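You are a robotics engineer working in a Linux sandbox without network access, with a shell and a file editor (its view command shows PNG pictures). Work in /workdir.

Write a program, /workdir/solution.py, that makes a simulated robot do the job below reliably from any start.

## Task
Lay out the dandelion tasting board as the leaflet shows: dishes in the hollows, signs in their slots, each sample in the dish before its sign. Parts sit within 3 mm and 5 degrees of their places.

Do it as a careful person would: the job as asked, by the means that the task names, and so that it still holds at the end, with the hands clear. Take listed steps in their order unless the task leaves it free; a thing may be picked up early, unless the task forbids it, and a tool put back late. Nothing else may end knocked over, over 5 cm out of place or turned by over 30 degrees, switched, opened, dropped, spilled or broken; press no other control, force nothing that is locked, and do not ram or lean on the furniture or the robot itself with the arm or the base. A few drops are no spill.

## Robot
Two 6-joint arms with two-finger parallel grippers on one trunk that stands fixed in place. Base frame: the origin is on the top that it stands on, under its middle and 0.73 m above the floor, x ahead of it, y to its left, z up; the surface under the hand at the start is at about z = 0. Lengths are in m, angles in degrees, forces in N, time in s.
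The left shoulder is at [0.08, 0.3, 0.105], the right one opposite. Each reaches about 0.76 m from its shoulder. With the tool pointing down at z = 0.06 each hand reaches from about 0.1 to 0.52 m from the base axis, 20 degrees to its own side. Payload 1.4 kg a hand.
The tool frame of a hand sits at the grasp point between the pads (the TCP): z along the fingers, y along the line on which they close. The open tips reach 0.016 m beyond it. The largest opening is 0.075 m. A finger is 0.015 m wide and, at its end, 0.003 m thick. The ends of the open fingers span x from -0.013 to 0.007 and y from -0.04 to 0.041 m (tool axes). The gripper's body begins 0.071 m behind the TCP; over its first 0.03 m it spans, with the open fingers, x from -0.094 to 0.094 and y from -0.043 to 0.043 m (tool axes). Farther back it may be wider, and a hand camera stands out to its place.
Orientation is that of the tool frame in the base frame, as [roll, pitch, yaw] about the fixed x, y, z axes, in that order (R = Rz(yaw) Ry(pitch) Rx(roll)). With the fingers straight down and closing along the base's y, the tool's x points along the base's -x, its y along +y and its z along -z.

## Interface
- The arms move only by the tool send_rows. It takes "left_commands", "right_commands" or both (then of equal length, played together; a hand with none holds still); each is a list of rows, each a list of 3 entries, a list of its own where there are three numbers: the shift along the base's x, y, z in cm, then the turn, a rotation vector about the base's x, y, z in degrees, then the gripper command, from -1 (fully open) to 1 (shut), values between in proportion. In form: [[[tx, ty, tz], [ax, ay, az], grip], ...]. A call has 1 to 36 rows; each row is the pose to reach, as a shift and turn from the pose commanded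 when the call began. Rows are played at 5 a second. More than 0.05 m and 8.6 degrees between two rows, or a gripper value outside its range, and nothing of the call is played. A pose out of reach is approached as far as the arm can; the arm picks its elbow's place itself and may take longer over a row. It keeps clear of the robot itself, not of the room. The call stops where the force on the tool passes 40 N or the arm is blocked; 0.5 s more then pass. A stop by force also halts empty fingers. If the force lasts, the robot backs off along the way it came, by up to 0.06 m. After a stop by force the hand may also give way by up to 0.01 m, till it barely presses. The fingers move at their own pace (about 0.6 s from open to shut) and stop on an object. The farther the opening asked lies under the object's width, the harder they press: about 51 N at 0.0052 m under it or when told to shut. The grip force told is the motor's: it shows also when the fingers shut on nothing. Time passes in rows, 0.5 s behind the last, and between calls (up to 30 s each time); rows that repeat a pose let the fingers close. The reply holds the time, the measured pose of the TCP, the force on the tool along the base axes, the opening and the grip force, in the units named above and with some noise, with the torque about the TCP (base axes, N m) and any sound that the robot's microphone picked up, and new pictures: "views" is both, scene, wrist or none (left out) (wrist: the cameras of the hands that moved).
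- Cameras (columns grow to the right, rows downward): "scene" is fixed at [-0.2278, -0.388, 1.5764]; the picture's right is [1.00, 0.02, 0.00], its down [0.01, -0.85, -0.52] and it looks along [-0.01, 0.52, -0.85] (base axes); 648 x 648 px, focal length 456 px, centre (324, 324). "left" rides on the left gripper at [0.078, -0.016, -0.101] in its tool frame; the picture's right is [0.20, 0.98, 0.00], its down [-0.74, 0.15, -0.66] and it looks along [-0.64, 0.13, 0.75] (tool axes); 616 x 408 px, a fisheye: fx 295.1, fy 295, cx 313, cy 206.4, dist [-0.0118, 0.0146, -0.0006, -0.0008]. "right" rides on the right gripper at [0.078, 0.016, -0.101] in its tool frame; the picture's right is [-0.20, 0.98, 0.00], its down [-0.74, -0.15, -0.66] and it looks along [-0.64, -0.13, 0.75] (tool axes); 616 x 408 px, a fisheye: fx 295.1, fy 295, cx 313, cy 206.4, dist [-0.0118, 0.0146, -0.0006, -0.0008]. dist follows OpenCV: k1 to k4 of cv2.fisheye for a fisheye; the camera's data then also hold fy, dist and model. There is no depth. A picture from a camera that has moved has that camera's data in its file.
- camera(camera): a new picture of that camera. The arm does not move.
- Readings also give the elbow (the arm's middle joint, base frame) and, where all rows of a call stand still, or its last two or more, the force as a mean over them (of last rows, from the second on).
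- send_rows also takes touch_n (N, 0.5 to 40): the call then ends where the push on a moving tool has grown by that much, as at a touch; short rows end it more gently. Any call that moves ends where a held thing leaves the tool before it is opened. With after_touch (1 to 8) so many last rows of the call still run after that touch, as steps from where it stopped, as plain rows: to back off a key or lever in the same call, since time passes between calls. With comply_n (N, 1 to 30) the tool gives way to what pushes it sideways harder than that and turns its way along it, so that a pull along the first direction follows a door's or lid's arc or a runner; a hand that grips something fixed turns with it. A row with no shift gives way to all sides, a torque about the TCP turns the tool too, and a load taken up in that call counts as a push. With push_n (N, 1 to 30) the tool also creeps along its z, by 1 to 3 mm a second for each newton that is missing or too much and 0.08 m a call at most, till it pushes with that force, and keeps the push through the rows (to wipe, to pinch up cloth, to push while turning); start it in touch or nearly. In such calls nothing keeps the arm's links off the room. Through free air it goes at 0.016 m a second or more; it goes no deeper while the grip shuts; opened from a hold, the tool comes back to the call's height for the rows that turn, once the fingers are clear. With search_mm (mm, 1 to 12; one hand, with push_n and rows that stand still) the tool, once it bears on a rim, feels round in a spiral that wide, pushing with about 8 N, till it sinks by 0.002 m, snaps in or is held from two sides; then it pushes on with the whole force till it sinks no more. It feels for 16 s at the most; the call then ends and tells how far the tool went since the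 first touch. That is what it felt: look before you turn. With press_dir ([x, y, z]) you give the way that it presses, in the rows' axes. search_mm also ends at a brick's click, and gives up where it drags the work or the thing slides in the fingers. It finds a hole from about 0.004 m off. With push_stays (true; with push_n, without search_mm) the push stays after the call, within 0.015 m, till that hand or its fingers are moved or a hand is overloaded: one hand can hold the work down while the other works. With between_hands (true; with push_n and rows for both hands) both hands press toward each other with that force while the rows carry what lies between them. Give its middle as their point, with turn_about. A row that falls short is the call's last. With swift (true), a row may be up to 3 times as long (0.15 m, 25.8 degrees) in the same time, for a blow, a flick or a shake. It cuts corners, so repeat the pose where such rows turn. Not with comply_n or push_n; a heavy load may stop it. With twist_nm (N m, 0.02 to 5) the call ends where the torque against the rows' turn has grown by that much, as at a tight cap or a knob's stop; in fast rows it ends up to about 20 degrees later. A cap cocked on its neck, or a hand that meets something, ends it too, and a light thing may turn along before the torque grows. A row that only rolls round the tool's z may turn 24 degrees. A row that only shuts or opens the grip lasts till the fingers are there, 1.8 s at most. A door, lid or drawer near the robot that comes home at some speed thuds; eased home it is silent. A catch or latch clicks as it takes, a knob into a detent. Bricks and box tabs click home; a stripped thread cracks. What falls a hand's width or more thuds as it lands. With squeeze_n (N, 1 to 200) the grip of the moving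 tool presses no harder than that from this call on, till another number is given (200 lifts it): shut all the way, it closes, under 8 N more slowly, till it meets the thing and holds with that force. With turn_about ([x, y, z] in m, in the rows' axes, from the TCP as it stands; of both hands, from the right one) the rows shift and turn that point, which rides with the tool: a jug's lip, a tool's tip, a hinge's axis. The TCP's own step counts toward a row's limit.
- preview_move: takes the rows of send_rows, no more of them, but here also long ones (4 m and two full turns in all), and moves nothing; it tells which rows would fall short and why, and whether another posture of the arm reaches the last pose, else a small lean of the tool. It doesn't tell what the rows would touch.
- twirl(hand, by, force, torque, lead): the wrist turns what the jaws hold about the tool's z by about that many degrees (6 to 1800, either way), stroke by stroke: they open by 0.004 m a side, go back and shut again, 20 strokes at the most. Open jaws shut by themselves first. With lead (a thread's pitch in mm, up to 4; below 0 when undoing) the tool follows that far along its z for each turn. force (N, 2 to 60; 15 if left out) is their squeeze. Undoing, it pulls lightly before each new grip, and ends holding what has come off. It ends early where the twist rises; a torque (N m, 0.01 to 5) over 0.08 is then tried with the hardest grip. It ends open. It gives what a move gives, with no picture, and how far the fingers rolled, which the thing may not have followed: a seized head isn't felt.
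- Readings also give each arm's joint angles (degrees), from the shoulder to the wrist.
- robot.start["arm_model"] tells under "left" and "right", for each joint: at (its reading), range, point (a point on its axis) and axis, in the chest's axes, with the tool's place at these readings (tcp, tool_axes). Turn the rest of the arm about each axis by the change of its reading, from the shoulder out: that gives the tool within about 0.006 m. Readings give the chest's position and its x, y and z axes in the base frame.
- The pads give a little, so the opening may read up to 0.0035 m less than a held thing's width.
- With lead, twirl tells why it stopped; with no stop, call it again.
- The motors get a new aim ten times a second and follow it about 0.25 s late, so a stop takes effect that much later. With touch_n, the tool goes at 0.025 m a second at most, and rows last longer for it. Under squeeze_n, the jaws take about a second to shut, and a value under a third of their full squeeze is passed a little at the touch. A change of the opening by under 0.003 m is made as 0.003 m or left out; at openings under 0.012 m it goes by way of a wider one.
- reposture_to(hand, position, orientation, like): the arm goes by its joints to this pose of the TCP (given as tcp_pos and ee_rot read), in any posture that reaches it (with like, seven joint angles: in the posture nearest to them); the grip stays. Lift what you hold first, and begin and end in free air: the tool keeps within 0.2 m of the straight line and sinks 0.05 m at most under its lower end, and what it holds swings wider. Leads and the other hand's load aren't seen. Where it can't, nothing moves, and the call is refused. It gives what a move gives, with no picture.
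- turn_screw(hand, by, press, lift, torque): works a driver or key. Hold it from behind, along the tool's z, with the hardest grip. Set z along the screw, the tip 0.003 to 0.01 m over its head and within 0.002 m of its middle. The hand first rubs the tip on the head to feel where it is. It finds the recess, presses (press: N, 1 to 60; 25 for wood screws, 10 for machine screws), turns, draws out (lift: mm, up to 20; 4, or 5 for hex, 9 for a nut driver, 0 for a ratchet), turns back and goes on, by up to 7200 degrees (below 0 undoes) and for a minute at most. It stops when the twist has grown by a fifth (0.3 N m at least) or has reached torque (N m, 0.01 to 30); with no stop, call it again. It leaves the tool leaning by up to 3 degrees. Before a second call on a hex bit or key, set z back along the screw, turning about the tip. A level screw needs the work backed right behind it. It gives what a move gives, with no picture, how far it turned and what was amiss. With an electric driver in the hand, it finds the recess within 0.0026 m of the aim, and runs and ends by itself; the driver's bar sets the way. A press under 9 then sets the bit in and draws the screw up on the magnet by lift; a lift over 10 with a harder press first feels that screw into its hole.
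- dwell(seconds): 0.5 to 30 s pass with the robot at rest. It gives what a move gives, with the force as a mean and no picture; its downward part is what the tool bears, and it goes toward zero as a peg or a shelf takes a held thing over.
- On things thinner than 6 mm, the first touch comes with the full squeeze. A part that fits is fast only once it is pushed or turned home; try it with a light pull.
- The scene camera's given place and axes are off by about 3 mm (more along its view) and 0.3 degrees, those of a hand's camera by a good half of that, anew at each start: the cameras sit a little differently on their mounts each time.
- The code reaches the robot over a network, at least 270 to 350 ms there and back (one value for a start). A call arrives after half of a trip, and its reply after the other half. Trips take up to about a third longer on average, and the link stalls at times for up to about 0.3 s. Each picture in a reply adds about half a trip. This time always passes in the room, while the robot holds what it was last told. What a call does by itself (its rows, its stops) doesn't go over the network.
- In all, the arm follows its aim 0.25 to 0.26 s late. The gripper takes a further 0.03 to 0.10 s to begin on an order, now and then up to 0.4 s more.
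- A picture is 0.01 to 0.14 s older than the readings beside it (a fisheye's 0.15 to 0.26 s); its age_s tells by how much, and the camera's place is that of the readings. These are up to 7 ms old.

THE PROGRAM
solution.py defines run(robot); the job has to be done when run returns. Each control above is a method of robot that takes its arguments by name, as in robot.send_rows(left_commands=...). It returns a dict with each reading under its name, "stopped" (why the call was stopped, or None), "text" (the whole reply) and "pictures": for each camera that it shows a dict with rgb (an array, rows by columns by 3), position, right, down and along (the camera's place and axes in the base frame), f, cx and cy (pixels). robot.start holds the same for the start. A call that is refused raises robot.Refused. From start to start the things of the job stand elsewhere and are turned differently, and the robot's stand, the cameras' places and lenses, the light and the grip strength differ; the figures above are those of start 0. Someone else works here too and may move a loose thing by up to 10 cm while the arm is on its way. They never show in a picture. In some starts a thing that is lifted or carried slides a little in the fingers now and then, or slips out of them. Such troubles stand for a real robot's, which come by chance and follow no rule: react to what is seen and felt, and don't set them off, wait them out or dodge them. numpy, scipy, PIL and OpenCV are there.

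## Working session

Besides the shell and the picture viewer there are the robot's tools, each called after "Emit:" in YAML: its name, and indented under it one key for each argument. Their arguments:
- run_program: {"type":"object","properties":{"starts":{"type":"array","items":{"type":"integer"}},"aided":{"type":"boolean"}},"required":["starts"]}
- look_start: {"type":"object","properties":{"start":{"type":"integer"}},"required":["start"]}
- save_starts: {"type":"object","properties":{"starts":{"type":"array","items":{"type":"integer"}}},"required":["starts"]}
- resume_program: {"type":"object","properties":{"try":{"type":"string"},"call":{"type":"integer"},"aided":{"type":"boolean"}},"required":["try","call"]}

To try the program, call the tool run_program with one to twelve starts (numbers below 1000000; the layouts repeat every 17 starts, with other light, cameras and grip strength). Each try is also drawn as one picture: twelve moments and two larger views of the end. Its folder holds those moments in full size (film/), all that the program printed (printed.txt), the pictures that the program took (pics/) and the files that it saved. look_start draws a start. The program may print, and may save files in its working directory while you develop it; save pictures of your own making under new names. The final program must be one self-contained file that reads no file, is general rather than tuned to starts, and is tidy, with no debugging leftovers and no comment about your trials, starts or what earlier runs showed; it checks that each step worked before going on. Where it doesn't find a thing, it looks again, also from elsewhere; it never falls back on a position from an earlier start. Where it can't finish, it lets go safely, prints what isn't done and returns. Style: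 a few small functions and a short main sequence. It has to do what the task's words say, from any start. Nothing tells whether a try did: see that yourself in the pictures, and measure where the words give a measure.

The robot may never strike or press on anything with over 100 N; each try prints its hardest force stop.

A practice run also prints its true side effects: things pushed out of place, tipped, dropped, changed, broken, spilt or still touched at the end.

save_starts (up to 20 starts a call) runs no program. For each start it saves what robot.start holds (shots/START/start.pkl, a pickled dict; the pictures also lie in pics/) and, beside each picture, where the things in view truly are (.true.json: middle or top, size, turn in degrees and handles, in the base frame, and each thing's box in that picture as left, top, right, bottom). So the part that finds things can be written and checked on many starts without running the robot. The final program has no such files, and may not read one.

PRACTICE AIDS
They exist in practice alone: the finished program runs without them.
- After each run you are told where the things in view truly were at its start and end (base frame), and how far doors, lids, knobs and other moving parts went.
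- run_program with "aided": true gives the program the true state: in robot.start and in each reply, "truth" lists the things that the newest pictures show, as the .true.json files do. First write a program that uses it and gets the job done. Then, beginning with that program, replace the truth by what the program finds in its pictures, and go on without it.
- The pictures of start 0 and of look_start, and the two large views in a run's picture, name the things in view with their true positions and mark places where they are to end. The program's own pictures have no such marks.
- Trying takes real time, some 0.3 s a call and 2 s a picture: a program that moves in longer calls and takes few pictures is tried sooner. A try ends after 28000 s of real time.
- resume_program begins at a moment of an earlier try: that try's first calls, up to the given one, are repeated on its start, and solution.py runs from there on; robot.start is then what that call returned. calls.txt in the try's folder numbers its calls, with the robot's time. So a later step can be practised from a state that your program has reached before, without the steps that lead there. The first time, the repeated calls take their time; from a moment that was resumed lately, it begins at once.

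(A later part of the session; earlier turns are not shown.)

```bash
cd /workdir/dev; cat p2.py
```

```text
# ---------------------------------------------------------------- what the things look like

# Colours as (log R/G, log B/G), measured against the grey of the gripper.
COLOURS = {
    'grey': [(0, 0)], 'table': [(0.07, -0.16), (0.03, -0.11), (0.11, -0.21)],
    'wood': [(0.19, -0.16), (0.24, -0.22)], 'brick': [(0.35, -0.15)],
    'root': [(0.18, -0.29), (0.23, -0.37)], 'sprig': [(-0.3, -0.58), (-0.38, -0.8), (-0.5, -1.2)],
    'lettuce': [(-0.05, -0.16), (-0.09, -0.33), (-0.17, -0.55), (-0.23, -0.85)],
    'bloom': [(0.02, -0.75), (0.07, -1.1), (0.13, -1.5)], 'yellow': [(0.2, -1.1), (0.18, -0.85)],
    'red': [(0.72, -0.09), (0.55, -0.07)], 'green': [(-0.41, -0.37)], 'blue': [(-0.32, 0.38)],
}
BOARD_TOP, HOLLOW_FLOOR, SLOT_FLOOR = 0.026, 0.020, 0.010
DISH_FLOOR = HOLLOW_FLOOR + 0.004
HOLLOW_X, SLOT_X = -0.018, 0.0616
ROWS = {'root': -0.12, 'bloom': -0.04, 'sprig': 0.04, 'lettuce': 0.12}


def grid(xs, ys, zs):
    """Every point with these coordinates, which are given in millimetres."""
    return np.array(list(itertools.product(xs, ys, zs))) * MM


def ring(half_x, half_y, z, corner=0.0):
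    """Corners of a level rounded rectangle, given in millimetres, anticlockwise."""
    angles = rad([0, 45, 90] if corner else [0])
    return MM * np.array([(sx * (half_x - corner) + corner * np.cos(a + k * np.pi / 2),
                           sy * (half_y - corner) + corner * np.sin(a + k * np.pi / 2), z)
                          for k, (sx, sy) in enumerate([(1, 1), (-1, 1), (-1, -1), (1, -1)]) for a in angles])


def spindle(sections, squash):
    """Body along x through oval sections (x, y, z, half width), given in millimetres."""
    return MM * np.array([(x, y + r * np.cos(a), z + squash * r * np.sin(a))
                          for x, y, z, r in sections for a in rad(np.arange(0, 360, 30))])


def dots(starts, ends, spacing):
    """Evenly spread points on segments, and the segments' directions there."""
    lengths = norm(ends - starts, axis=1)
    marks = np.arange(spacing / 2, lengths.sum(), spacing)
    index = np.searchsorted(np.cumsum(lengths), marks)
    ways = ((ends - starts) / lengths[:, None])[index]
    return ends[index] - ways * (np.cumsum(lengths)[index] - marks)[:, None], ways


def around(corners, spacing=4 * MM):
    return dots(corners, np.roll(corners, -1, axis=0), spacing)


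class Shape:
    """Convex parts of one colour, lines with the bright side on their left, and a search pattern."""

    def __init__(self, colour, parts, inside=(), outside=(), lines=(), spacing=2 * MM, ragged=2):
        self.colour, self.spacing, self.ragged = colour, spacing, ragged
        self.parts = [ConvexHull(part) for part in parts]
        self.lines = [np.hstack(around(line, step)) for line, step in lines]
        self.inside, self.outside = np.array(inside), np.array(outside)
        self.corners = np.vstack(parts)
        self.low, self.high = self.corners.min(0), self.corners.max(0)
        self.bulk = {'sprig': 10, 'lettuce': 5}.get(colour, 0) * MM  # where along x most of its colour lies

    def crossed(self, eye, points, margin=0.0):
        """For each part: how far toward each point a ray from the eye enters it (inf: never)."""
        entries = []
        for part in self.parts:
            planes = part.equations
            slope = (points - eye) @ planes[:, :3].T
            hit = (margin - planes[:, :3] @ eye - planes[:, 3]) / np.where(slope == 0, 1e-12, slope)
            enter, leave = np.where(slope < 0, hit, 0).max(1), np.where(slope >= 0, hit, np.inf).min(1)
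            entries.append(np.where(enter < leave, enter, np.inf))
        return np.array(entries)

    def showing(self, planes, eye):
        return planes @ np.r_[eye, 1] > 0

    def outline(self, eye):
        """Points of the silhouette seen from the eye, with directions that leave it on their left."""
        found = []
        for number, part in enumerate(self.parts):
            facing = self.showing(part.equations, eye)
            face, corner = np.nonzero(facing[:, None] & ~facing[part.neighbors])
            a, b = (part.points[part.simplices[face, (corner + k) % 3]] for k in (1, 2))
            points, ways = dots(a, b, self.spacing)
            ways *= np.sign(np.sum(np.cross(ways, part.points.mean(0) - points) * (eye - points), 1))[:, None]
            covered = np.isfinite(np.delete(self.crossed(eye, points, -0.3 * MM), number, 0)).any(0)
            found.append(np.c_[points, ways][~covered])
        return np.vstack(found)

    def marks(self, eye):
        """Groups of edge marks as seen from the eye, each with the feature that rises across them."""
        return [(line, 'light') for line in self.lines] + [(self.outline(eye), self.colour)]


class Board(Shape):
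    """Told by its hollows, its slots and the edges of its top; its sides mirror the table."""

    def outline(self, eye):
        marks = super().outline(eye)
        return marks[marks[:, 2] > BOARD_TOP - MM]


class Dish(Shape):
    """Four bright walls, told by their silhouette and by the rim where it hides the floor."""

    def __init__(self):
        walls = [grid((a, b), (-24, 24), (0, 22)) for a, b in ((-52, -48), (48, 52))]
        walls += [grid((-50, 50), (a, b), (0, 22)) for a, b in ((-26, -22), (22, 26))]
        super().__init__(None, walls, around(ring(50.8, 24.8, 22, 6))[0],
                         np.r_[around(ring(57, 31, 22, 9))[0], around(ring(45, 19, 22, 3))[0]],
                         [(ring(49.5, 23.5, 22, 4.5)[::-1], 2 * MM)])
        self.body = Shape(None, [np.r_[ring(52, 26, 0, 7), ring(52, 26, 22, 7)]])

    def marks(self, eye):
        rim = self.lines[0]
        hiding = np.cross(rim[:, 3:], eye - rim[:, :3])[:, 2] > 0
        return [(self.body.outline(eye), 'light'), (rim[hiding], 'light')]


class Sample(Shape):
    def __init__(self, colour, bodies, half_width, middle, ragged=2):
        length = np.abs(np.vstack(bodies)[:, 0]).max() / MM
        inside = around(ring(length - 9, half_width - 7, middle, min(half_width - 8, 9)))[0]
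        outside = around(ring(length + 9, half_width + 11, middle, half_width + 5))[0]
        super().__init__(colour, bodies, inside, outside, ragged=ragged)


class Root(Sample):
    """Its cut ends are pale, so the colour of the bark ends at their upper edges."""

    def showing(self, planes, eye):
        return super().showing(planes, eye) & (planes[:, 3] > -0.035)


class Lettuce(Sample):
    """Its pale half is told by brightness and its green half by colour."""

    def marks(self, eye):
        marks = self.outline(eye)
        return [(marks[marks[:, 0] < 0], 'light'), (marks[marks[:, 0] >= 0], self.colour)]


def sign_shape(colour):
    parts = [grid((-3, 3), (-23, 23), (38, 64)), grid((-3, 3), (-7, 7), (0, 45))]
    inside = np.r_[grid([0], range(-18, 19, 6), (41, 61)), grid([0], (-19, 19), [51]), grid([0], [0], [26])]
    outside = np.r_[grid([0], (-30, 30), (41, 51, 61)), grid([0], (-16, 16), [26]), grid([0], (-15, 0, 15), [78])]
    return Shape(colour, parts, inside, outside, spacing=1.2 * MM)


def finger(side, gap, sections):
    return np.array([(x, side * (gap / 2 / MM + y), z) for z, far, near, thick in sections
                     for x in (far, near) for y in (0, thick)]) * MM


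# Sections of a finger in the tool frame: z, far x, near x, thickness.
FINGER = [(16, -7, 6, 2.5), (-11, -27, 7, 6.5), (-53, -42, 6.5, 24.5), (-70, -48, 7, 27)]
# Sections of the long samples: x, y, z, half width.
ROOT = [(-44.9, 1, 11, 10.3), (-26.2, 2.7, 10.8, 9.1), (-12.5, 1.8, 10.6, 9.2), (3.4, -1.1, 9.7, 8.6),
        (20.4, -3.8, 8.5, 8.1), (42.5, -2.8, 9.6, 7.2)]
SPRIG = [(-29.2, -0.5, 8, 1), (-20, -0.7, 7.4, 7.3), (-10.8, -1.1, 8.3, 8.9), (8.8, -1, 9.1, 15.1),
         (20.2, 0.2, 10.1, 14.3), (33, 0.9, 7.5, 13.5), (42.5, 2.5, 10, 6)]
LETTUCE = [(-42.5, -0.3, 9, 7.4), (-27.1, -0.4, 11.4, 13.1), (-4.1, -0.6, 13.1, 16.4), (4.3, -0.6, 13.5, 17.6),
           (23, -0.2, 12.6, 15.4), (32.5, -0.4, 11.8, 12.4), (41.9, 0.3, 9.6, 5.4)]
BLOOM = [(3, 12), (13.2, 21), (18, 13)]  # z, radius
HOLES = [(ring(53, 27.3, 26)[::-1] + (HOLLOW_X, y, 0), 5 * MM) for y in ROWS.values()]
SLOTS = [(ring(3.5, 7.5, 26)[::-1] + (SLOT_X, y, 0), 1.5 * MM) for y in ROWS.values()]

BOARD = Board('wood', [grid((-85, 85), (-170, 170), (0, 26))], around(ring(76, 160, 26), 0.01)[0],
              around(ring(112, 190, 26), 0.01)[0], HOLES + SLOTS, spacing=5 * MM)
DISH = Dish()
SIGNS = {'root': sign_shape('red'), 'bloom': sign_shape('yellow'),
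         'sprig': sign_shape('green'), 'lettuce': sign_shape('blue')}
SAMPLES = {
    'sprig': Sample('sprig', [spindle(SPRIG[:3], 0.6), spindle(SPRIG[2:], 0.6)], 14, 10, 5),
    'lettuce': Lettuce('lettuce', [spindle(LETTUCE, 0.85)], 17, 14),
    'root': Root('root', [spindle(ROOT[k:k + 2], 0.93) for k in range(5)], 11, 10),
    'bloom': Sample('bloom', [np.vstack([ring(r + 0.1, r + 0.1, z, r) for z, r in BLOOM])], 20, 11, 6),
}


class Thing:
    """A shape at a pose. A part of the set also has a kind and a place in the board's frame."""

    def __init__(self, name, shape, pose=None, kind=None, place=None):
        self.name, self.shape, self.pose, self.kind, self.place = name, shape, pose, kind, place
        self.tried = []  # tilts of the grasps that have not worked on it

    def covers(self, pose):
        """Whether a pose lies over or under this thing."""
        return bool(np.all(np.abs(apply(inv(self.pose), pose[:3, 3]))[:2] < self.shape.high[:2]))


# ---------------------------------------------------------------- pictures

def read(image, pixels):
    pixels = pixels.astype(np.float32)
    return cv2.remap(image, pixels[..., 0], pixels[..., 1], cv2.INTER_LINEAR)


class Picture:
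    """The arm's newest wrist picture."""

    def __init__(self, arm):
        self.arm, self.joints, self.view = arm, arm.true_joints(), arm.reply['pictures']['left']
        self.free = self.free_of_gripper(arm.opening())

    def camera(self):
        return self.arm.pose_at(self.joints) @ self.arm.mount

    def pixels(self, points):
        """Where points in the camera's frame show."""
        view, off = self.view, np.maximum(np.hypot(points[..., 0], points[..., 1]), 1e-9)
        angle = np.arctan2(off, points[..., 2])
        bent = angle * np.polyval([*view['dist'][::-1], 1], np.minimum(angle, 1.3)**2)
        return points[..., :2] * (bent / off)[..., None] * (view['f'], view['fy']) + (view['cx'], view['cy'])

    def free_of_gripper(self, gap):
        free = np.zeros(self.view['rgb'].shape[:2], np.uint8)
        cv2.circle(free, (round(self.view['cx']), round(self.view['cy'])), 318, 1, -1)
        free[315:, 100:500] = free[:1] = free[-1:] = free[:, :1] = free[:, -1:] = 0
        for side, k in itertools.product((-1, 1), range(len(FINGER) - 1)):
            spots = self.pixels(apply(inv(self.arm.mount), finger(side, gap, FINGER[k:k + 2])))
            cv2.fillConvexPoly(free, cv2.convexHull(spots.round().astype(np.int32)), 0)
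        return cv2.erode(free, np.ones((5, 5), np.uint8)).astype(np.float32)

    @functools.lru_cache(maxsize=3)
    def rgb(self):
        return cv2.GaussianBlur(self.view['rgb'].astype(np.float32), (0, 0), 0.6) + 4

    @functools.lru_cache(maxsize=3)
    def tint(self):
        tint = np.log(self.rgb()[..., ::2] / self.rgb()[..., 1:2])
        return np.maximum(tint - np.median(tint[360:400, 220:400], axis=(0, 1)), np.float32([-9, -1.5]))

    def feature(self, name):
        """Brightness ('light'), thin bright lines (None), or likeness to a colour from 0 to 1."""
        def distance(tints):
            red, blue = cv2.split(self.tint())
            return functools.reduce(np.minimum, (cv2.magnitude(red - u, 0.7 * (blue - v)) for u, v in tints))

        if name == 'light':
            return np.log(self.rgb().mean(2))
        if name is None:
            ridges = cv2.morphologyEx(self.feature('light'), cv2.MORPH_TOPHAT, np.ones((11, 11)))
            return np.clip(ridges / 0.3, 0, 1) * (norm(self.tint() - COLOURS['table'][1], axis=2) < 0.12)
        other = distance([tint for key, tints in COLOURS.items() if key != name for tint in tints])
        return np.clip(2 * other / (other + distance(COLOURS[name])) - 0.5, 0, 1)


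def search(pictures, shape, height, centre, radius, count=1):
    """The best (score, pose) matches of a shape that stands at this height near the centre."""
    cell = (5 if shape is BOARD else 2) * MM
    probes = np.r_[shape.inside, shape.outside]
    weights = np.r_[np.full(len(shape.inside), 1 / len(shape.inside)),
                    np.full(len(shape.outside), -1 / len(shape.outside))]
    size = int(norm(probes[:, :2], axis=1).max() / cell) + 2
    span = np.arange(-int(radius / cell) - size, int(radius / cell) + size + 1) * cell
    xs, ys = np.meshgrid(centre[0] + span, centre[1] + span)
    layers = {z: top_view(pictures, shape.colour, np.dstack([xs, ys, np.full_like(xs, height + z)]))
              for z in np.unique(probes[:, 2])}
    best, yaws = np.full(xs.shape, -1.0), np.zeros(xs.shape)
    for yaw in range(-90, 90, 6 if shape in (BOARD, DISH) else 12):
        cells = np.round(apply(placed(0, 0, 0, yaw), probes)[:, :2] / cell).astype(int) + size
        score = 0
        for z, layer in layers.items():
            kernel, own = np.zeros((2 * size + 1,) * 2, np.float32), probes[:, 2] == z
            np.add.at(kernel, (cells[own, 1], cells[own, 0]), weights[own])
            score = score + cv2.filter2D(layer, -1, kernel, borderType=cv2.BORDER_CONSTANT)
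        best, yaws = np.maximum(best, score), np.where(score > best, yaw, yaws)
    best[np.hypot(xs - centre[0], ys - centre[1]) > radius] = -1
    found = []
    for _ in range(count):
        at = np.unravel_index(best.argmax(), best.shape)
        found.append((best[at], placed(xs[at], ys[at], height, yaws[at])))
        best[np.hypot(xs - xs[at], ys - ys[at]) < 0.05] = -1
    return found


def top_view(pictures, feature, points):
    """A feature (less one half) at points of the world, blended from all pictures that show them."""
    total, weight = 0, 1e-9
    for picture in pictures:
        local = apply(inv(picture.camera()), points)
        pixels = picture.pixels(local)
        trust = read(picture.free, pixels) / (np.sum(local**2, -1) / 0.04)**3
        total, weight = total + trust * (read(picture.feature(feature), pixels) - 0.5), weight + trust
    return cv2.GaussianBlur((total / weight).astype(np.float32), (0, 0), 0.6)


def find_edges(picture, marks, feature, to_camera, reach):
    """Look for an edge across each mark (point and direction), up to `reach` pixels away.

    Gives the pixels found, the normals and a weight: 0 for no edge, -1 where the view is blocked.
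    """
    at = picture.pixels(apply(to_camera, marks[:, :3]))
    way = picture.pixels(apply(to_camera, marks[:, :3] + 1e-4 * marks[:, 3:])) - at
    normals = way[:, ::-1] * (1, -1) / norm(way, axis=1)[:, None]
    steps = np.arange(-reach - 3, reach + 3.1, 0.5)
    across = at[:, None] + steps[:, None] * normals[:, None]
    profile, free = read(picture.feature(feature), across), read(picture.free, across) > 0.99
    rise = (profile[:, 8:-4] - profile[:, 4:-8]) * (free[:, 8:-4] & free[:, 4:-8])
    rise = gaussian_filter1d(rise, 0.8, axis=0) / (0.25 if feature == 'light' else 0.6)
    peak = np.argmax(rise * np.exp(-0.5 * (steps[6:-6] / (0.8 * reach))**2), axis=1)
    rows = np.arange(len(marks))[:, None]
    strength = rise[rows[:, 0], peak]
    # The edge lies where the colour is halfway between those on its two sides.
    half = 3 if feature == 'light' else 5
    colours = read(picture.rgb(), across[rows, peak[:, None] + 6 + np.arange(-half, half + 1)])
    change = colours[:, -1:] - colours[:, :1]
    share = np.sum((colours - colours[:, :1]) * change, 2) / np.maximum(np.sum(change**2, 2), 1)
    offset = steps[peak + 6] + 0.5 * (half + 0.5 - np.clip(share, 0, 1).sum(1))
    weight = np.where(free[:, len(steps) // 2], np.minimum(strength, 1) * (strength > 0.25), -1)
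    return np.c_[at + offset[:, None] * normals, normals, weight]


def measure(picture, shape, pose, others, reach):
    """The marks of a shape that the camera can see, each with the pixel, normal and weight of an edge near it."""
    camera, found = picture.camera(), [np.zeros((0, 8))]
    for marks, feature in shape.marks(apply(inv(pose), camera[:3, 3])):
        if len(marks):
            found.append(np.c_[marks[:, :3], find_edges(picture, marks, feature, inv(camera) @ pose, reach)])
    found = np.vstack(found)
    for other in others:
        local = inv(other.pose)
        margin = (-1 if other.shape is BOARD else 2.5 if shape is BOARD else 1) * MM
        entry = other.shape.crossed(apply(local, camera[:3, 3]), apply(local @ pose, found[:, :3]), margin)
        found = found[(entry >= 1).all(0)]
    return found[found[:, 7] >= 0]


Fit = collections.namedtuple('Fit', 'pose support count information')


def fit(pictures, shape, pose, spread, others=(), reaches=(12, 8, 5, 3, 2), pivot=(0, 0, 0)):
    """Move a shape until its edges lie on those in the pictures.

    `spread` says how far off the given pose may be: millimetres along its axes, then degrees
    about them, through the pivot.
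    """
    def moved(step):
        return pose @ shift(*pivot) @ to_pose(step) @ inv(shift(*pivot))

    def misses(step):
        return np.concatenate([np.sum((picture.pixels(apply(camera @ moved(step), marks[:, :3])) - marks[:, 3:5])
                                      * marks[:, 5:7], 1) for picture, camera, marks in zip(pictures, cameras, edges)])

    spread = np.r_[MM * np.array(spread[:3]), rad(spread[3:])]
    cameras, step = [inv(picture.camera()) for picture in pictures], np.zeros(6)
    for reach in np.maximum(reaches, shape.ragged):
        edges = [measure(picture, shape, moved(step), others, reach) for picture in pictures]
        weights = np.vstack(edges)[:, 7]
        if len(weights) < 20:
            return Fit(pose, 0.0, 0, np.zeros((6, 6)))
        for _ in range(4):
            miss = misses(step)
            slopes = np.array([misses(step + nudge) - miss for nudge in 1e-5 * np.eye(6)]) / 1e-5
            weighted = slopes * weights / shape.ragged**2 / (1 + (miss / max(0.8 * reach, 1.5))**2)**2
            information = weighted @ slopes.T
            step -= np.linalg.solve(information + np.diag(spread**-2.0), weighted @ miss + step / spread**2)
    agree = (weights > 0) & (np.abs(miss) < 0.75 * reach)
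    return Fit(moved(step), agree.mean(), agree.sum(), information)
```

```bash
cd /workdir/dev; cat p3.py
```

```text
# ---------------------------------------------------------------- grasps and ways

# width, squeeze (N) and tips (their height on it): how a part is held; depth: how far it sinks into
# its place; rest: its height before it is moved; period: the turn that leaves it unchanged;
# spares (mm of opening), offsets (mm along it) and tilts: the grasps to choose from, best first.
Kind = collections.namedtuple('Kind', 'width squeeze tips depth rest period spares offsets tilts')
SAMPLE_TILTS = (0, 10, -8, 20, -20, 35, -35)
KINDS = {
    'dish': Kind(0.052, 25, 0.011, 0.006, 0, 180, (20, 10), (0, -15, -30), (0, 10, 20, 30, 37, 44)),
    'sign': Kind(0.046, 45, 0.047, 0.016, 0.006, 360, (8,), (1,), (20, 10, 26, 32, 38, 43, 48)),
    'sprig': Kind(0.030, 4, 0.007, 0.018, 0, 360, (20, 10, 4), (3, 15), SAMPLE_TILTS),
    'lettuce': Kind(0.034, 4, 0.010, 0.018, 0, 360, (20, 10, 3), (2, 14, -14), SAMPLE_TILTS),
    'root': Kind(0.019, 5, 0.006, 0.018, 0, 360, (22, 12), (-3, 12, -16), SAMPLE_TILTS),
    'bloom': Kind(0.037, 4, 0.006, 0.018, 0, 30, (20, 10), (0,), SAMPLE_TILTS),
}
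Grasp = collections.namedtuple('Grasp', 'tool gap tilt cost square')
CLEAR = 0.032  # straight rise that frees the fingers of a part, or a part of its place
TIPS = shift(z=-FINGER[0][0] * MM)
BODY = np.r_[grid(range(-94, 11, 26), range(-43, 44, 14), (-71, -101)),
             grid([94], range(-42, 11, 13), [-87]), grid([108], range(-42, 11, 13), [-104])]
STAND = [grid((-72, 72), (-72, 72), (0, 100)), np.r_[ring(68, 68, 0, 67), ring(68, 68, 135, 67), ring(9, 9, 200)]]
ROBOT = [Thing('mast', Shape(None, [grid((-45, 45), (-45, 45), (0, 600))]), np.eye(4)),
         Thing('shoulder', Shape(None, STAND), shift(*BASE[:2]))]
HOLDER = Shape(None, [grid((-45, 45), (-55, 55), (0, 20))])
LEAFLET = Shape(None, [np.r_[grid((100, 300), (-270, 270), [0]), grid((235, 300), (-270, 270), [266])]])


def grasps_of(part):
    """Numbered tool poses on a part; the steeper and the more central, the cheaper. Square ones suit its place."""
    kind, grasps = part.kind, {}
    flips = (0, 180) if kind.period == 360 else (0,)
    leans = (0,) if kind is KINDS['sign'] else (0, 12, -12)
    for flip, offset, tilt, lean, spare in itertools.product(flips, kind.offsets, kind.tilts, leans, kind.spares):
        tool = placed(0, 0, kind.tips, flip) @ shift(offset * MM) @ pointing(tilt, lean) @ TIPS
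        slant = abs(tilt - kind.tilts[0])
        cost = slant + abs(offset - kind.offsets[0]) / 3 + 3 * abs(lean) + kind.spares[0] - spare
        grasps[len(grasps)] = Grasp(tool, kind.width + spare * MM, tilt, cost + 9 * part.tried.count(tilt),
                                    lean == 0 and slant < 29)
    return grasps


@functools.lru_cache
def gripper_points(*gaps):
    """Points on the hand at these openings, and on the way that its fingertips take between them."""
    blades = [finger(side, gap, FINGER) for side in (-1, 1) for gap in gaps]
    tips = [finger(side, gap, FINGER[:1]) for side in (-1, 1) for gap in np.linspace(gaps[0], gaps[-1], 10)]
    return np.vstack([BODY] + [dots(b[:-4], b[4:], 6 * MM)[0] for b in blades] + blades + tips)


def clearance(points, obstacles):
    """The least distance of points from the table and from other things; negative inside them."""
    least = points[:, 2].min()
    for thing in obstacles:
        local = apply(inv(thing.pose), points)
        if np.maximum(thing.shape.low - local, local - thing.shape.high).max(1).min() < 0.03:
            for part in thing.shape.parts:
                least = min(least, (local @ part.equations[:, :3].T + part.equations[:, 3]).max(1).min())
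    return least


def usable(arm, kind, pose, grasps, obstacles, release=False):
    """For each grasp that the arm can reach without a collision: (cost, the part's frame)."""
    found = {}
    for key, grasp in grasps.items():
        gaps = [kind.width + 3 * MM] if release else [grasp.gap, kind.width]
        for angle in range(0, 360, kind.period):
            frame = pose @ turn(2, rad(angle))
            tool = frame @ grasp.tool
            if arm.reaches(tool, 2) and arm.reaches(shift(z=CLEAR) @ tool, 2):
                room = clearance(apply(tool, gripper_points(*gaps)), obstacles)
                elbow, roll = np.degrees(arm.joints_for(tool)[[2, 5]])
                cost = grasp.cost + 8 * max(4 - room / MM, 0) + 2 * max(45 - elbow, 0) + abs(roll) / 15
                cost += 25 * sum(not arm.reaches(shift(z=CLEAR) @ inward(tool, -more * MM)) for more in (4, 8))
                if room > -1.2 * MM and cost < found.get(key, [np.inf])[0]:
                    found[key] = cost, frame
    return found


def footprint(shape):
    return around(ring(*shape.high[:2] / MM, 16), 0.01)[0]


def free_spots(part, obstacles):
    """Poses on the bare table near the robot, the nearest to the part first."""
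    spots = [placed(*BASE[:2], 0, azimuth) @ placed(radius, 0, 0, yaw) for radius in np.arange(0.17, 0.42, 0.03)
             for azimuth in np.arange(-70, 71, 1.7 / radius) for yaw in range(0, 360, 20)]
    body = footprint(part.shape)
    for spot in sorted(spots, key=lambda spot: norm((spot - part.pose)[:2, 3])):
        if clearance(apply(spot, body), obstacles) > 0.015:
            yield spot


def pairs(starts, ends):
    """(cost, key, frame at the end) of the grasps that suit both ends of a move, the cheapest first."""
    return sorted((starts[key][0] + ends[key][0], key, ends[key][1]) for key in starts if key in ends)


def detours(arm, part, picks, puts, grasps, obstacles):
    """Moves to free spots from which another grasp takes the part to its place, the cheapest first."""
    options, spots = [], 0
    for spot in free_spots(part, obstacles) if picks and puts and part.kind is not KINDS['sign'] else ():
        ups = usable(arm, part.kind, spot, {key: grasps[key] for key in puts}, obstacles)
        downs = ups and usable(arm, part.kind, spot, {key: grasps[key] for key in picks}, obstacles, release=True)
        if downs:
            options += [(cost + pairs(ups, puts)[0][0], key, frame) for cost, key, frame in pairs(picks, downs)]
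            spots += 1
        if spots == 25:
            break
    yield from sorted(options, key=lambda option: option[0])


def above(arm, tool, rise):
    """The tool raised, and drawn toward the robot as far as its reach demands."""
    for back, less in sorted(itertools.product(np.arange(0, 0.1, 0.01), repeat=2), key=lambda p: p[0] + 2.5 * p[1]):
        raised = shift(z=max(rise - less, CLEAR)) @ inward(tool, back)
        if arm.reaches(raised):
            return raised
    return tool


def inward(tool, distance):
    way = BASE[:2] - tool[:2, 3]
    return shift(*(distance * way / norm(way))) @ tool


def descent(arm, tool):
    """The way down to a tool pose, with a little to spare toward the robot."""
    tool = inward(tool, 3 * MM)
    return [above(arm, tool, 0.06)] + [shift(z=z) @ tool for z in np.linspace(CLEAR, -2 * MM, 8)]


def plan(arm, part, start, goal, obstacles):
    """A grasp, the part's frame at the start, and where to take it: to the goal, or to a spot to regrasp it."""
    grasps = grasps_of(part)
    picks = usable(arm, part.kind, start, grasps, obstacles)
    puts = usable(arm, part.kind, goal, {key: g for key, g in grasps.items() if g.square}, obstacles, release=True)
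    for _, key, target in itertools.chain(pairs(picks, puts), detours(arm, part, picks, puts, grasps, obstacles)):
        grasp = grasps[key]
        if key in picks and not arm.allows(descent(arm, picks[key][1] @ grasp.tool), grasp.gap):
            del picks[key]
        if key in picks and arm.allows(descent(arm, target @ grasp.tool), grasp.gap):
            return grasp, picks[key][1], target
    raise Trouble(f'no grasp takes the {part.name} to its place')


def drawn_in(arm, tool):
    """The same turn of the arm and of the wrist, with the hand high up and close to the robot."""
    q = arm.joints_for(tool)
    q[1:5] = arm.joints_for(shift(BASE[0] + 0.25, BASE[1], 0.175) @ pointing(12))[1:5]
    return arm.pose_at(q)


def travel(arm, goal, obstacles, load):
    """Go by the shortest of a few ways on which the hand and its load keep clear of everything."""
    here = arm.pose_at(arm.aim)
    points = np.r_[gripper_points(round(max(arm.gap, arm.opening()), 3)), load]
    first, last = drawn_in(arm, here), drawn_in(arm, goal)

    def badness(way):
        stops = [arm.joints_for(pose) for pose in [here] + way]
        course = [a + share * (b - a) for a, b in zip(stops, stops[1:])
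                  for share in np.arange(0, 1, 0.06 / (np.abs(b - a)[:5].max() + 0.3 * abs(b - a)[5] + 0.06))]
        room = np.array([clearance(apply(arm.pose_at(q), points), obstacles) for q in course]) / MM
        return np.sum(np.maximum(12 - room, 0)**2) + 20 * len(way)

    return arm.swing(*min([[goal], [first, goal], [last, goal], [first, last, goal]], key=badness))
```

```bash
cd /workdir/dev; cat p4.py
```

```text
# ---------------------------------------------------------------- finding things

FINGERS = Shape('grey', [finger(side, WIDEST, FINGER[k:k + 2]) for side in (-1, 1) for k in (0, 1)],
                spacing=1.5 * MM)
MIDDLE, EVERYWHERE = (0.3, 0.3), 0.52
PLAY = np.array([1.0, 1.3]) * MM  # of a dish in its hollow

# How far from its middle (mm along and across the dish) a sample's outline puts it: held, and lying.
SEEMS_HELD = {'sprig': (1.1, 0.3), 'lettuce': (0, 0.6), 'root': (0.6, 0.3), 'bloom': (0.6, 0.2)}
SEEMS_LYING = {'sprig': (-0.4, -0.2), 'lettuce': (-0.7, -0.3), 'root': (0.3, 0.1), 'bloom': (-0.8, -0.1)}


def overviews(arm, twist, tilt=6):
    """Tool poses that show the whole table, at a height at which nothing is in the way."""
    azimuths = np.arange(68, -80, -28) + twist
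    near = [placed(*BASE[:2], 0, a) @ shift(0.16, 0, 0.13) @ pointing() for a in azimuths]
    far = [placed(*BASE[:2], 0, a) @ shift(0.3 + 0.005 * tilt, 0, 0.16) @ pointing(tilt) for a in azimuths[::-1]]
    return [view if arm.reaches(view) else above(arm, shift(z=-0.04) @ view, 0.04) for view in near + far]


def mount_error(arm, pictures):
    """How far the camera sits off its given place, told by where the open fingers show."""
    shifts = []
    for picture in map(copy.copy, pictures):
        picture.free = np.float32(np.indices(picture.free.shape)[0] < 262)
        tool = arm.pose_at(picture.joints)
        shifts.append(to_step(inv(tool) @ fit([picture], FINGERS, tool, (3, 3, 3, 0.05, 0.05, 0.05)).pose)[:3])
    return -np.median(shifts, axis=0)


def adjust(arm, sightings, board, mount):
    """Choose the arm's errors and the board's pose so that all sightings of the board agree."""
    spread = np.r_[rad([0.3, 0.8, 0.8, 3, 2.5, 2.5]), 0.002, 0.002, 0.005, rad([0.2, 0.7, 0.1]),
                   [0.4 * MM] * 3, rad([0.15] * 3), 0.05, 0.05, 0.2]
    usual = np.r_[np.zeros(12), mount, np.zeros(6)]
    jitter = np.diag(np.r_[[0.5 * MM] * 3, rad([0.12] * 3)]**2)
    terms = [(picture, inv(inv(picture.camera()) @ seen.pose),
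              np.linalg.cholesky(inv(inv(seen.information / 2) + jitter)).T) for picture, seen in sightings]

    def board_for(scaled):
        values = usual + spread * scaled
        arm.set_errors(values[:18])
        return board @ shift(*values[18:20]) @ turn(2, values[20])

    def misses(scaled):
        pose = board_for(scaled)
        return np.r_[scaled, np.ravel([weight @ to_step(seen @ inv(picture.camera()) @ pose)
                                       for picture, seen, weight in terms])]

    return board_for(least_squares(misses, np.zeros(21), loss='soft_l1', max_nfev=30).x)


def calibrate(arm, pictures):
    """Find the board and learn from it how the arm's readings err. Gives the board's pose."""
    def sightings(guesses, spread, reaches):
        fits = [(picture, fit([picture], BOARD, pose, spread, (), reaches)) for picture, pose in guesses]
        return [(picture, seen) for picture, seen in fits if seen.support > 0.8 and seen.count > 200]

    mount = mount_error(arm, pictures[:5])
    rough = search(pictures, BOARD, 0, MIDDLE, EVERYWHERE)[0][1]
    guesses = [(picture, search([picture], BOARD, 0, rough[:2, 3], 0.05)[0][1]) for picture in pictures]
    seen = sightings(guesses, (15, 15, 10, 4, 4, 5), (18, 14, 10, 8, 5, 3, 2))
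    if len(seen) < 2:
        raise Trouble('the board is not to be seen')
    board = adjust(arm, seen, rough, mount)
    for y, z, yaw, tilt in ((-0.05, 0.13, 80, 8), (0, 0.12, 40, 0), (0, 0.14, 0, 25), (0, 0.12, -40, 0),
                            (0.05, 0.13, -80, 8)):
        view = board @ placed(-0.07, y, z, yaw) @ pointing(tilt)
        if arm.reaches(view):
            pictures = pictures + [arm.swing(view)]
    return adjust(arm, sightings([(p, board) for p in pictures], (8, 8, 6, 2, 2, 3), (12, 8, 5, 3, 2)), board, mount)


def nearest(pictures, pose):
    """The two pictures that show a place from closest by."""
    def distance(picture):
        local = apply(inv(picture.camera()) @ pose, grid((-25, 25), (-25, 25), [25]))
        return norm(local[0]) / (read(picture.free, picture.pixels(local)[None]).mean() + 0.01)
    return sorted(pictures, key=distance)[:2]


def view_of(arm, pose):
    """A tool pose from which a place shows just beyond the fingertips."""
    offset = pose[:2, 3] - BASE[:2]
    facing = placed(*BASE[:2], 0, np.degrees(np.arctan2(offset[1], offset[0])))
    views = [facing @ shift(np.clip(norm(offset) - 0.02, 0.13, 0.44), 0, 0.115) @ pointing(tilt)
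             for tilt in range(0, 40, 4)]
    return next(filter(arm.reaches, views), views[-1])


class Bench:
    """The board, its parts in the leaflet's order, and the arm that looks after them."""

    def __init__(self, arm):
        self.arm = arm
        self.load = self.held = None  # the part in the hand and its pose there
        self.source = self.taken_at = None  # the poses of that part and of the tool when it was gripped
        self.board_lost = False
        self.board, self.holder = Thing('board', BOARD), Thing('holder', HOLDER)
        self.dishes = [Thing(f'dish for the {name}', DISH, None, KINDS['dish'], shift(HOLLOW_X, y, HOLLOW_FLOOR))
                       for name, y in ROWS.items()]
        self.signs = [Thing(f'{name} sign', SIGNS[name], None, KINDS['sign'], shift(SLOT_X, y, SLOT_FLOOR))
                      for name, y in ROWS.items()]
        self.samples = [Thing(name, shape, None, KINDS[name], shift(HOLLOW_X, ROWS[name], DISH_FLOOR))
                        for name, shape in SAMPLES.items()]
        self.parts = self.dishes + self.signs + self.samples

    def others(self, thing):
        return [t for t in self.parts + [self.board, self.holder] if t is not thing and t.pose is not None]

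    def obstacles(self, part):
        """What the fingers must not touch; the board counts only up to the floor of its hollows."""
        sunk = Thing('board', BOARD, shift(z=HOLLOW_FLOOR - BOARD_TOP) @ self.board.pose)
        return [t for t in self.others(part) if t is not self.board] + [sunk] + ROBOT

    def dish_under(self, part, pose):
        dishes = [dish for dish in self.dishes if dish.pose is not None and dish.covers(pose)]
        return dishes[0] if dishes and part in self.samples else None

    def go(self, goal):
        """Travel to a tool pose and take a picture there."""
        leaflet = Thing('leaflet', LEAFLET, self.board.pose)
        load = apply(self.held, self.load.shape.corners) if self.load else np.zeros((0, 3))
        return travel(self.arm, goal, self.others(self.load) + [leaflet] + ROBOT, load)

    def follow(self, base, pose):
        """Give the board or the holder a new pose; what stands on it goes along."""
        for part in self.parts:
            if part is not self.load and part.pose is not None and base.covers(part.pose):
                part.pose = pose @ inv(base.pose) @ part.pose
        base.pose = pose

    def survey(self, twist):
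        """Calibrate the arm and find the board, the parts and the holder that the signs stand in."""
        pictures = [self.arm.swing(view) for view in overviews(self.arm, twist)]
        self.board.pose = calibrate(self.arm, pictures)
        for part in self.parts:
            part.pose = next(iter(self.candidates(part, pictures, MIDDLE, EVERYWHERE)), None)
        for sign in self.signs:
            if sign.pose is None:
                self.find(sign)
        poses = np.array([sign.pose for sign in self.signs])
        self.holder.pose = level(poses.mean(0))
        self.signs.sort(key=lambda sign: apply(inv(self.holder.pose), sign.pose[:3, 3])[0])
        return True

    def sweep(self, twist):
        """Look over the whole table again, also for a board that has been moved."""
        self.arm.gap = WIDEST
        pictures = [self.go(view) for view in overviews(self.arm, twist, 16)]
        rough = search(pictures, BOARD, 0, self.board.pose[:2, 3], 0.13)[0][1]
        seen = max((fit([picture], BOARD, rough, (15, 15, 1, 0.3, 0.3, 5), (), (18, 12, 8, 5, 3, 2))
                    for picture in pictures), key=lambda seen: seen.count)
        if seen.support > 0.5:
            self.follow(self.board, level(seen.pose))
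            self.board_lost = False
        return pictures

    def sight_place(self, part, picture):
        """A part's place as it appears from here, which takes up what the calibration misses.

        That of a sample is told by its dish, and lies halfway between the middles of dish and hollow.
        """
        def sight(thing, reaches):
            return fit([picture], thing.shape, thing.pose, (4, 4, 1, 0.3, 0.3, 1), self.others(thing), reaches)

        seen = sight(self.board, (12, 8, 5, 3, 2))
        if seen.support > 0.55:
            self.follow(self.board, level(seen.pose))
        dish = self.dish_under(part, self.board.pose @ part.place)
        seen = sight(dish, (6, 4, 3, 2)) if dish else seen
        if seen.support <= (0.8 if dish else 0.55):
            self.board_lost = True
            raise Trouble(f'the place of the {part.name} is no longer where it was')
        if not dish:
            return seen.pose @ part.place
        hollow = seen.pose @ inv(dish.pose) @ self.board.pose @ part.place
        return between(hollow, seen.pose @ shift(z=DISH_FLOOR - HOLLOW_FLOOR), 0.5)

    def candidates(self, part, pictures, centre, radius):
        """Poses that the part may have, the likeliest first."""
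        found = []
        for height, on_board in ((part.kind.rest, False), (part.place[2, 3], True)):
            if not on_board or norm(self.board.pose[:2, 3] - centre) < radius + 0.19:
                found += [(score, pose) for score, pose in search(pictures, part.shape, height, centre, radius, 6)
                          if score > (0.17 if part.shape is DISH else 0.45) and self.board.covers(pose) == on_board]
        twins = [t.pose for t in self.others(part) if t.shape is part.shape]
        rated = []
        for score, pose in found:
            if all(norm((pose - twin)[:2, 3]) > 0.035 for twin in twins):
                best = max((self.match(part, picture, pose) for picture in nearest(pictures, pose)),
                           key=lambda seen: seen.support)
                rated.append((score + best.support, best))
        return [seen.pose for _, seen in sorted(rated, key=lambda r: -r[0]) if seen.support > 0.6]

    def match(self, part, picture, pose):
        """Fit a part near a rough pose; a long sample is tried both ways round and is greener at its tip."""
        def rating(seen):
            ends = apply(inv(picture.camera()) @ seen.pose, grid((-35, -32, 32, 35), [0], [11]))
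            blue = read(picture.tint(), picture.pixels(ends)[None])[0, :, 1]
            return seen.support + 0.5 * (blue[:2].mean() - blue[2:].mean())

        ways = (0, 180) if part in self.samples and part.kind.period == 360 else (0,)
        starts = [pose @ turn(2, rad(way)) @ shift(-part.shape.bulk) for way in ways]
        return max((self.refit(part, picture, start, 10, (16, 12, 8, 5, 3, 2)) for start in starts), key=rating)

    def refit(self, part, picture, pose, yaw=10, reaches=(12, 8, 5, 3, 2)):
        """Fit a resting part; the outline of a sample tells too little about its height."""
        spread = (8, 8, 0.5, 0.5, 0.5, yaw) if part in self.samples else (8, 8, 2, 1.5, 1.5, yaw)
        return fit([picture], part.shape, pose, spread, self.others(part), reaches)

    def spot(self, part, picture, guess):
        """The part's pose if this picture shows it near the guess."""
        seen = self.refit(part, picture, guess)
        if seen.support > 0.8:
            return seen.pose
        return next(iter(self.candidates(part, [picture], guess[:2, 3], 0.07)), None)

    def find(self, part):
        """Look for a part where it was last seen, else all over the table. Gives the picture."""
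        if self.board_lost:
            self.sweep(0)
        before = part.pose
        guesses = [] if before is None else [before]
        for twist in (0, 12, None):
            for guess in guesses[:3]:
                self.arm.gap = WIDEST
                picture = self.go(view_of(self.arm, guess))
                pose = self.spot(part, picture, guess)
                if pose is not None:
                    if self.in_holder(part, before) and abs(pose[2, 3] - before[2, 3]) < 5 * MM:
                        self.follow(self.holder, level(pose @ inv(before) @ self.holder.pose))
                    part.pose = pose
                    return picture
            part.pose = None
            if twist is not None:
                guesses = self.candidates(part, self.sweep(twist), MIDDLE, EVERYWHERE)
        raise Trouble(f'the {part.name} is not to be seen')

    def in_holder(self, part, pose):
        known = pose is not None and self.holder.pose is not None
        return part in self.signs and known and pose[2, 2] > 0.95 and self.holder.covers(pose)

    def in_place(self, part, tolerance):
        """Find a part and tell whether it is in its place."""
        picture = self.find(part)
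        pose = part.pose
        if apart(pose, self.board.pose @ part.place)[0] > 0.012:
            return False
        place = self.sight_place(part, picture)
        part.pose = pose
        local = min((inv(place) @ pose @ turn(2, rad(angle)) for angle in range(0, 360, part.kind.period)),
                    key=lambda local: abs(heading(local)))
        if part in self.samples:
            off = norm(local[:2, 3] / MM - SEEMS_LYING[part.name])
            return off < tolerance and (abs(heading(local)) < 1.7 * tolerance or part.name == 'bloom')
        corners = part.shape.corners
        moved = (apply(local, corners) - corners) / MM
        if norm(moved.mean(0)[:2]) > 5 or abs(heading(local)) > 5 or moved[:, 2].max() > 4:
            return False
        seat = np.clip(local[:2, 3], -PLAY, PLAY) if part in self.dishes else (0, 0)
        part.pose = self.board.pose @ part.place @ shift(*seat)
        return True
```

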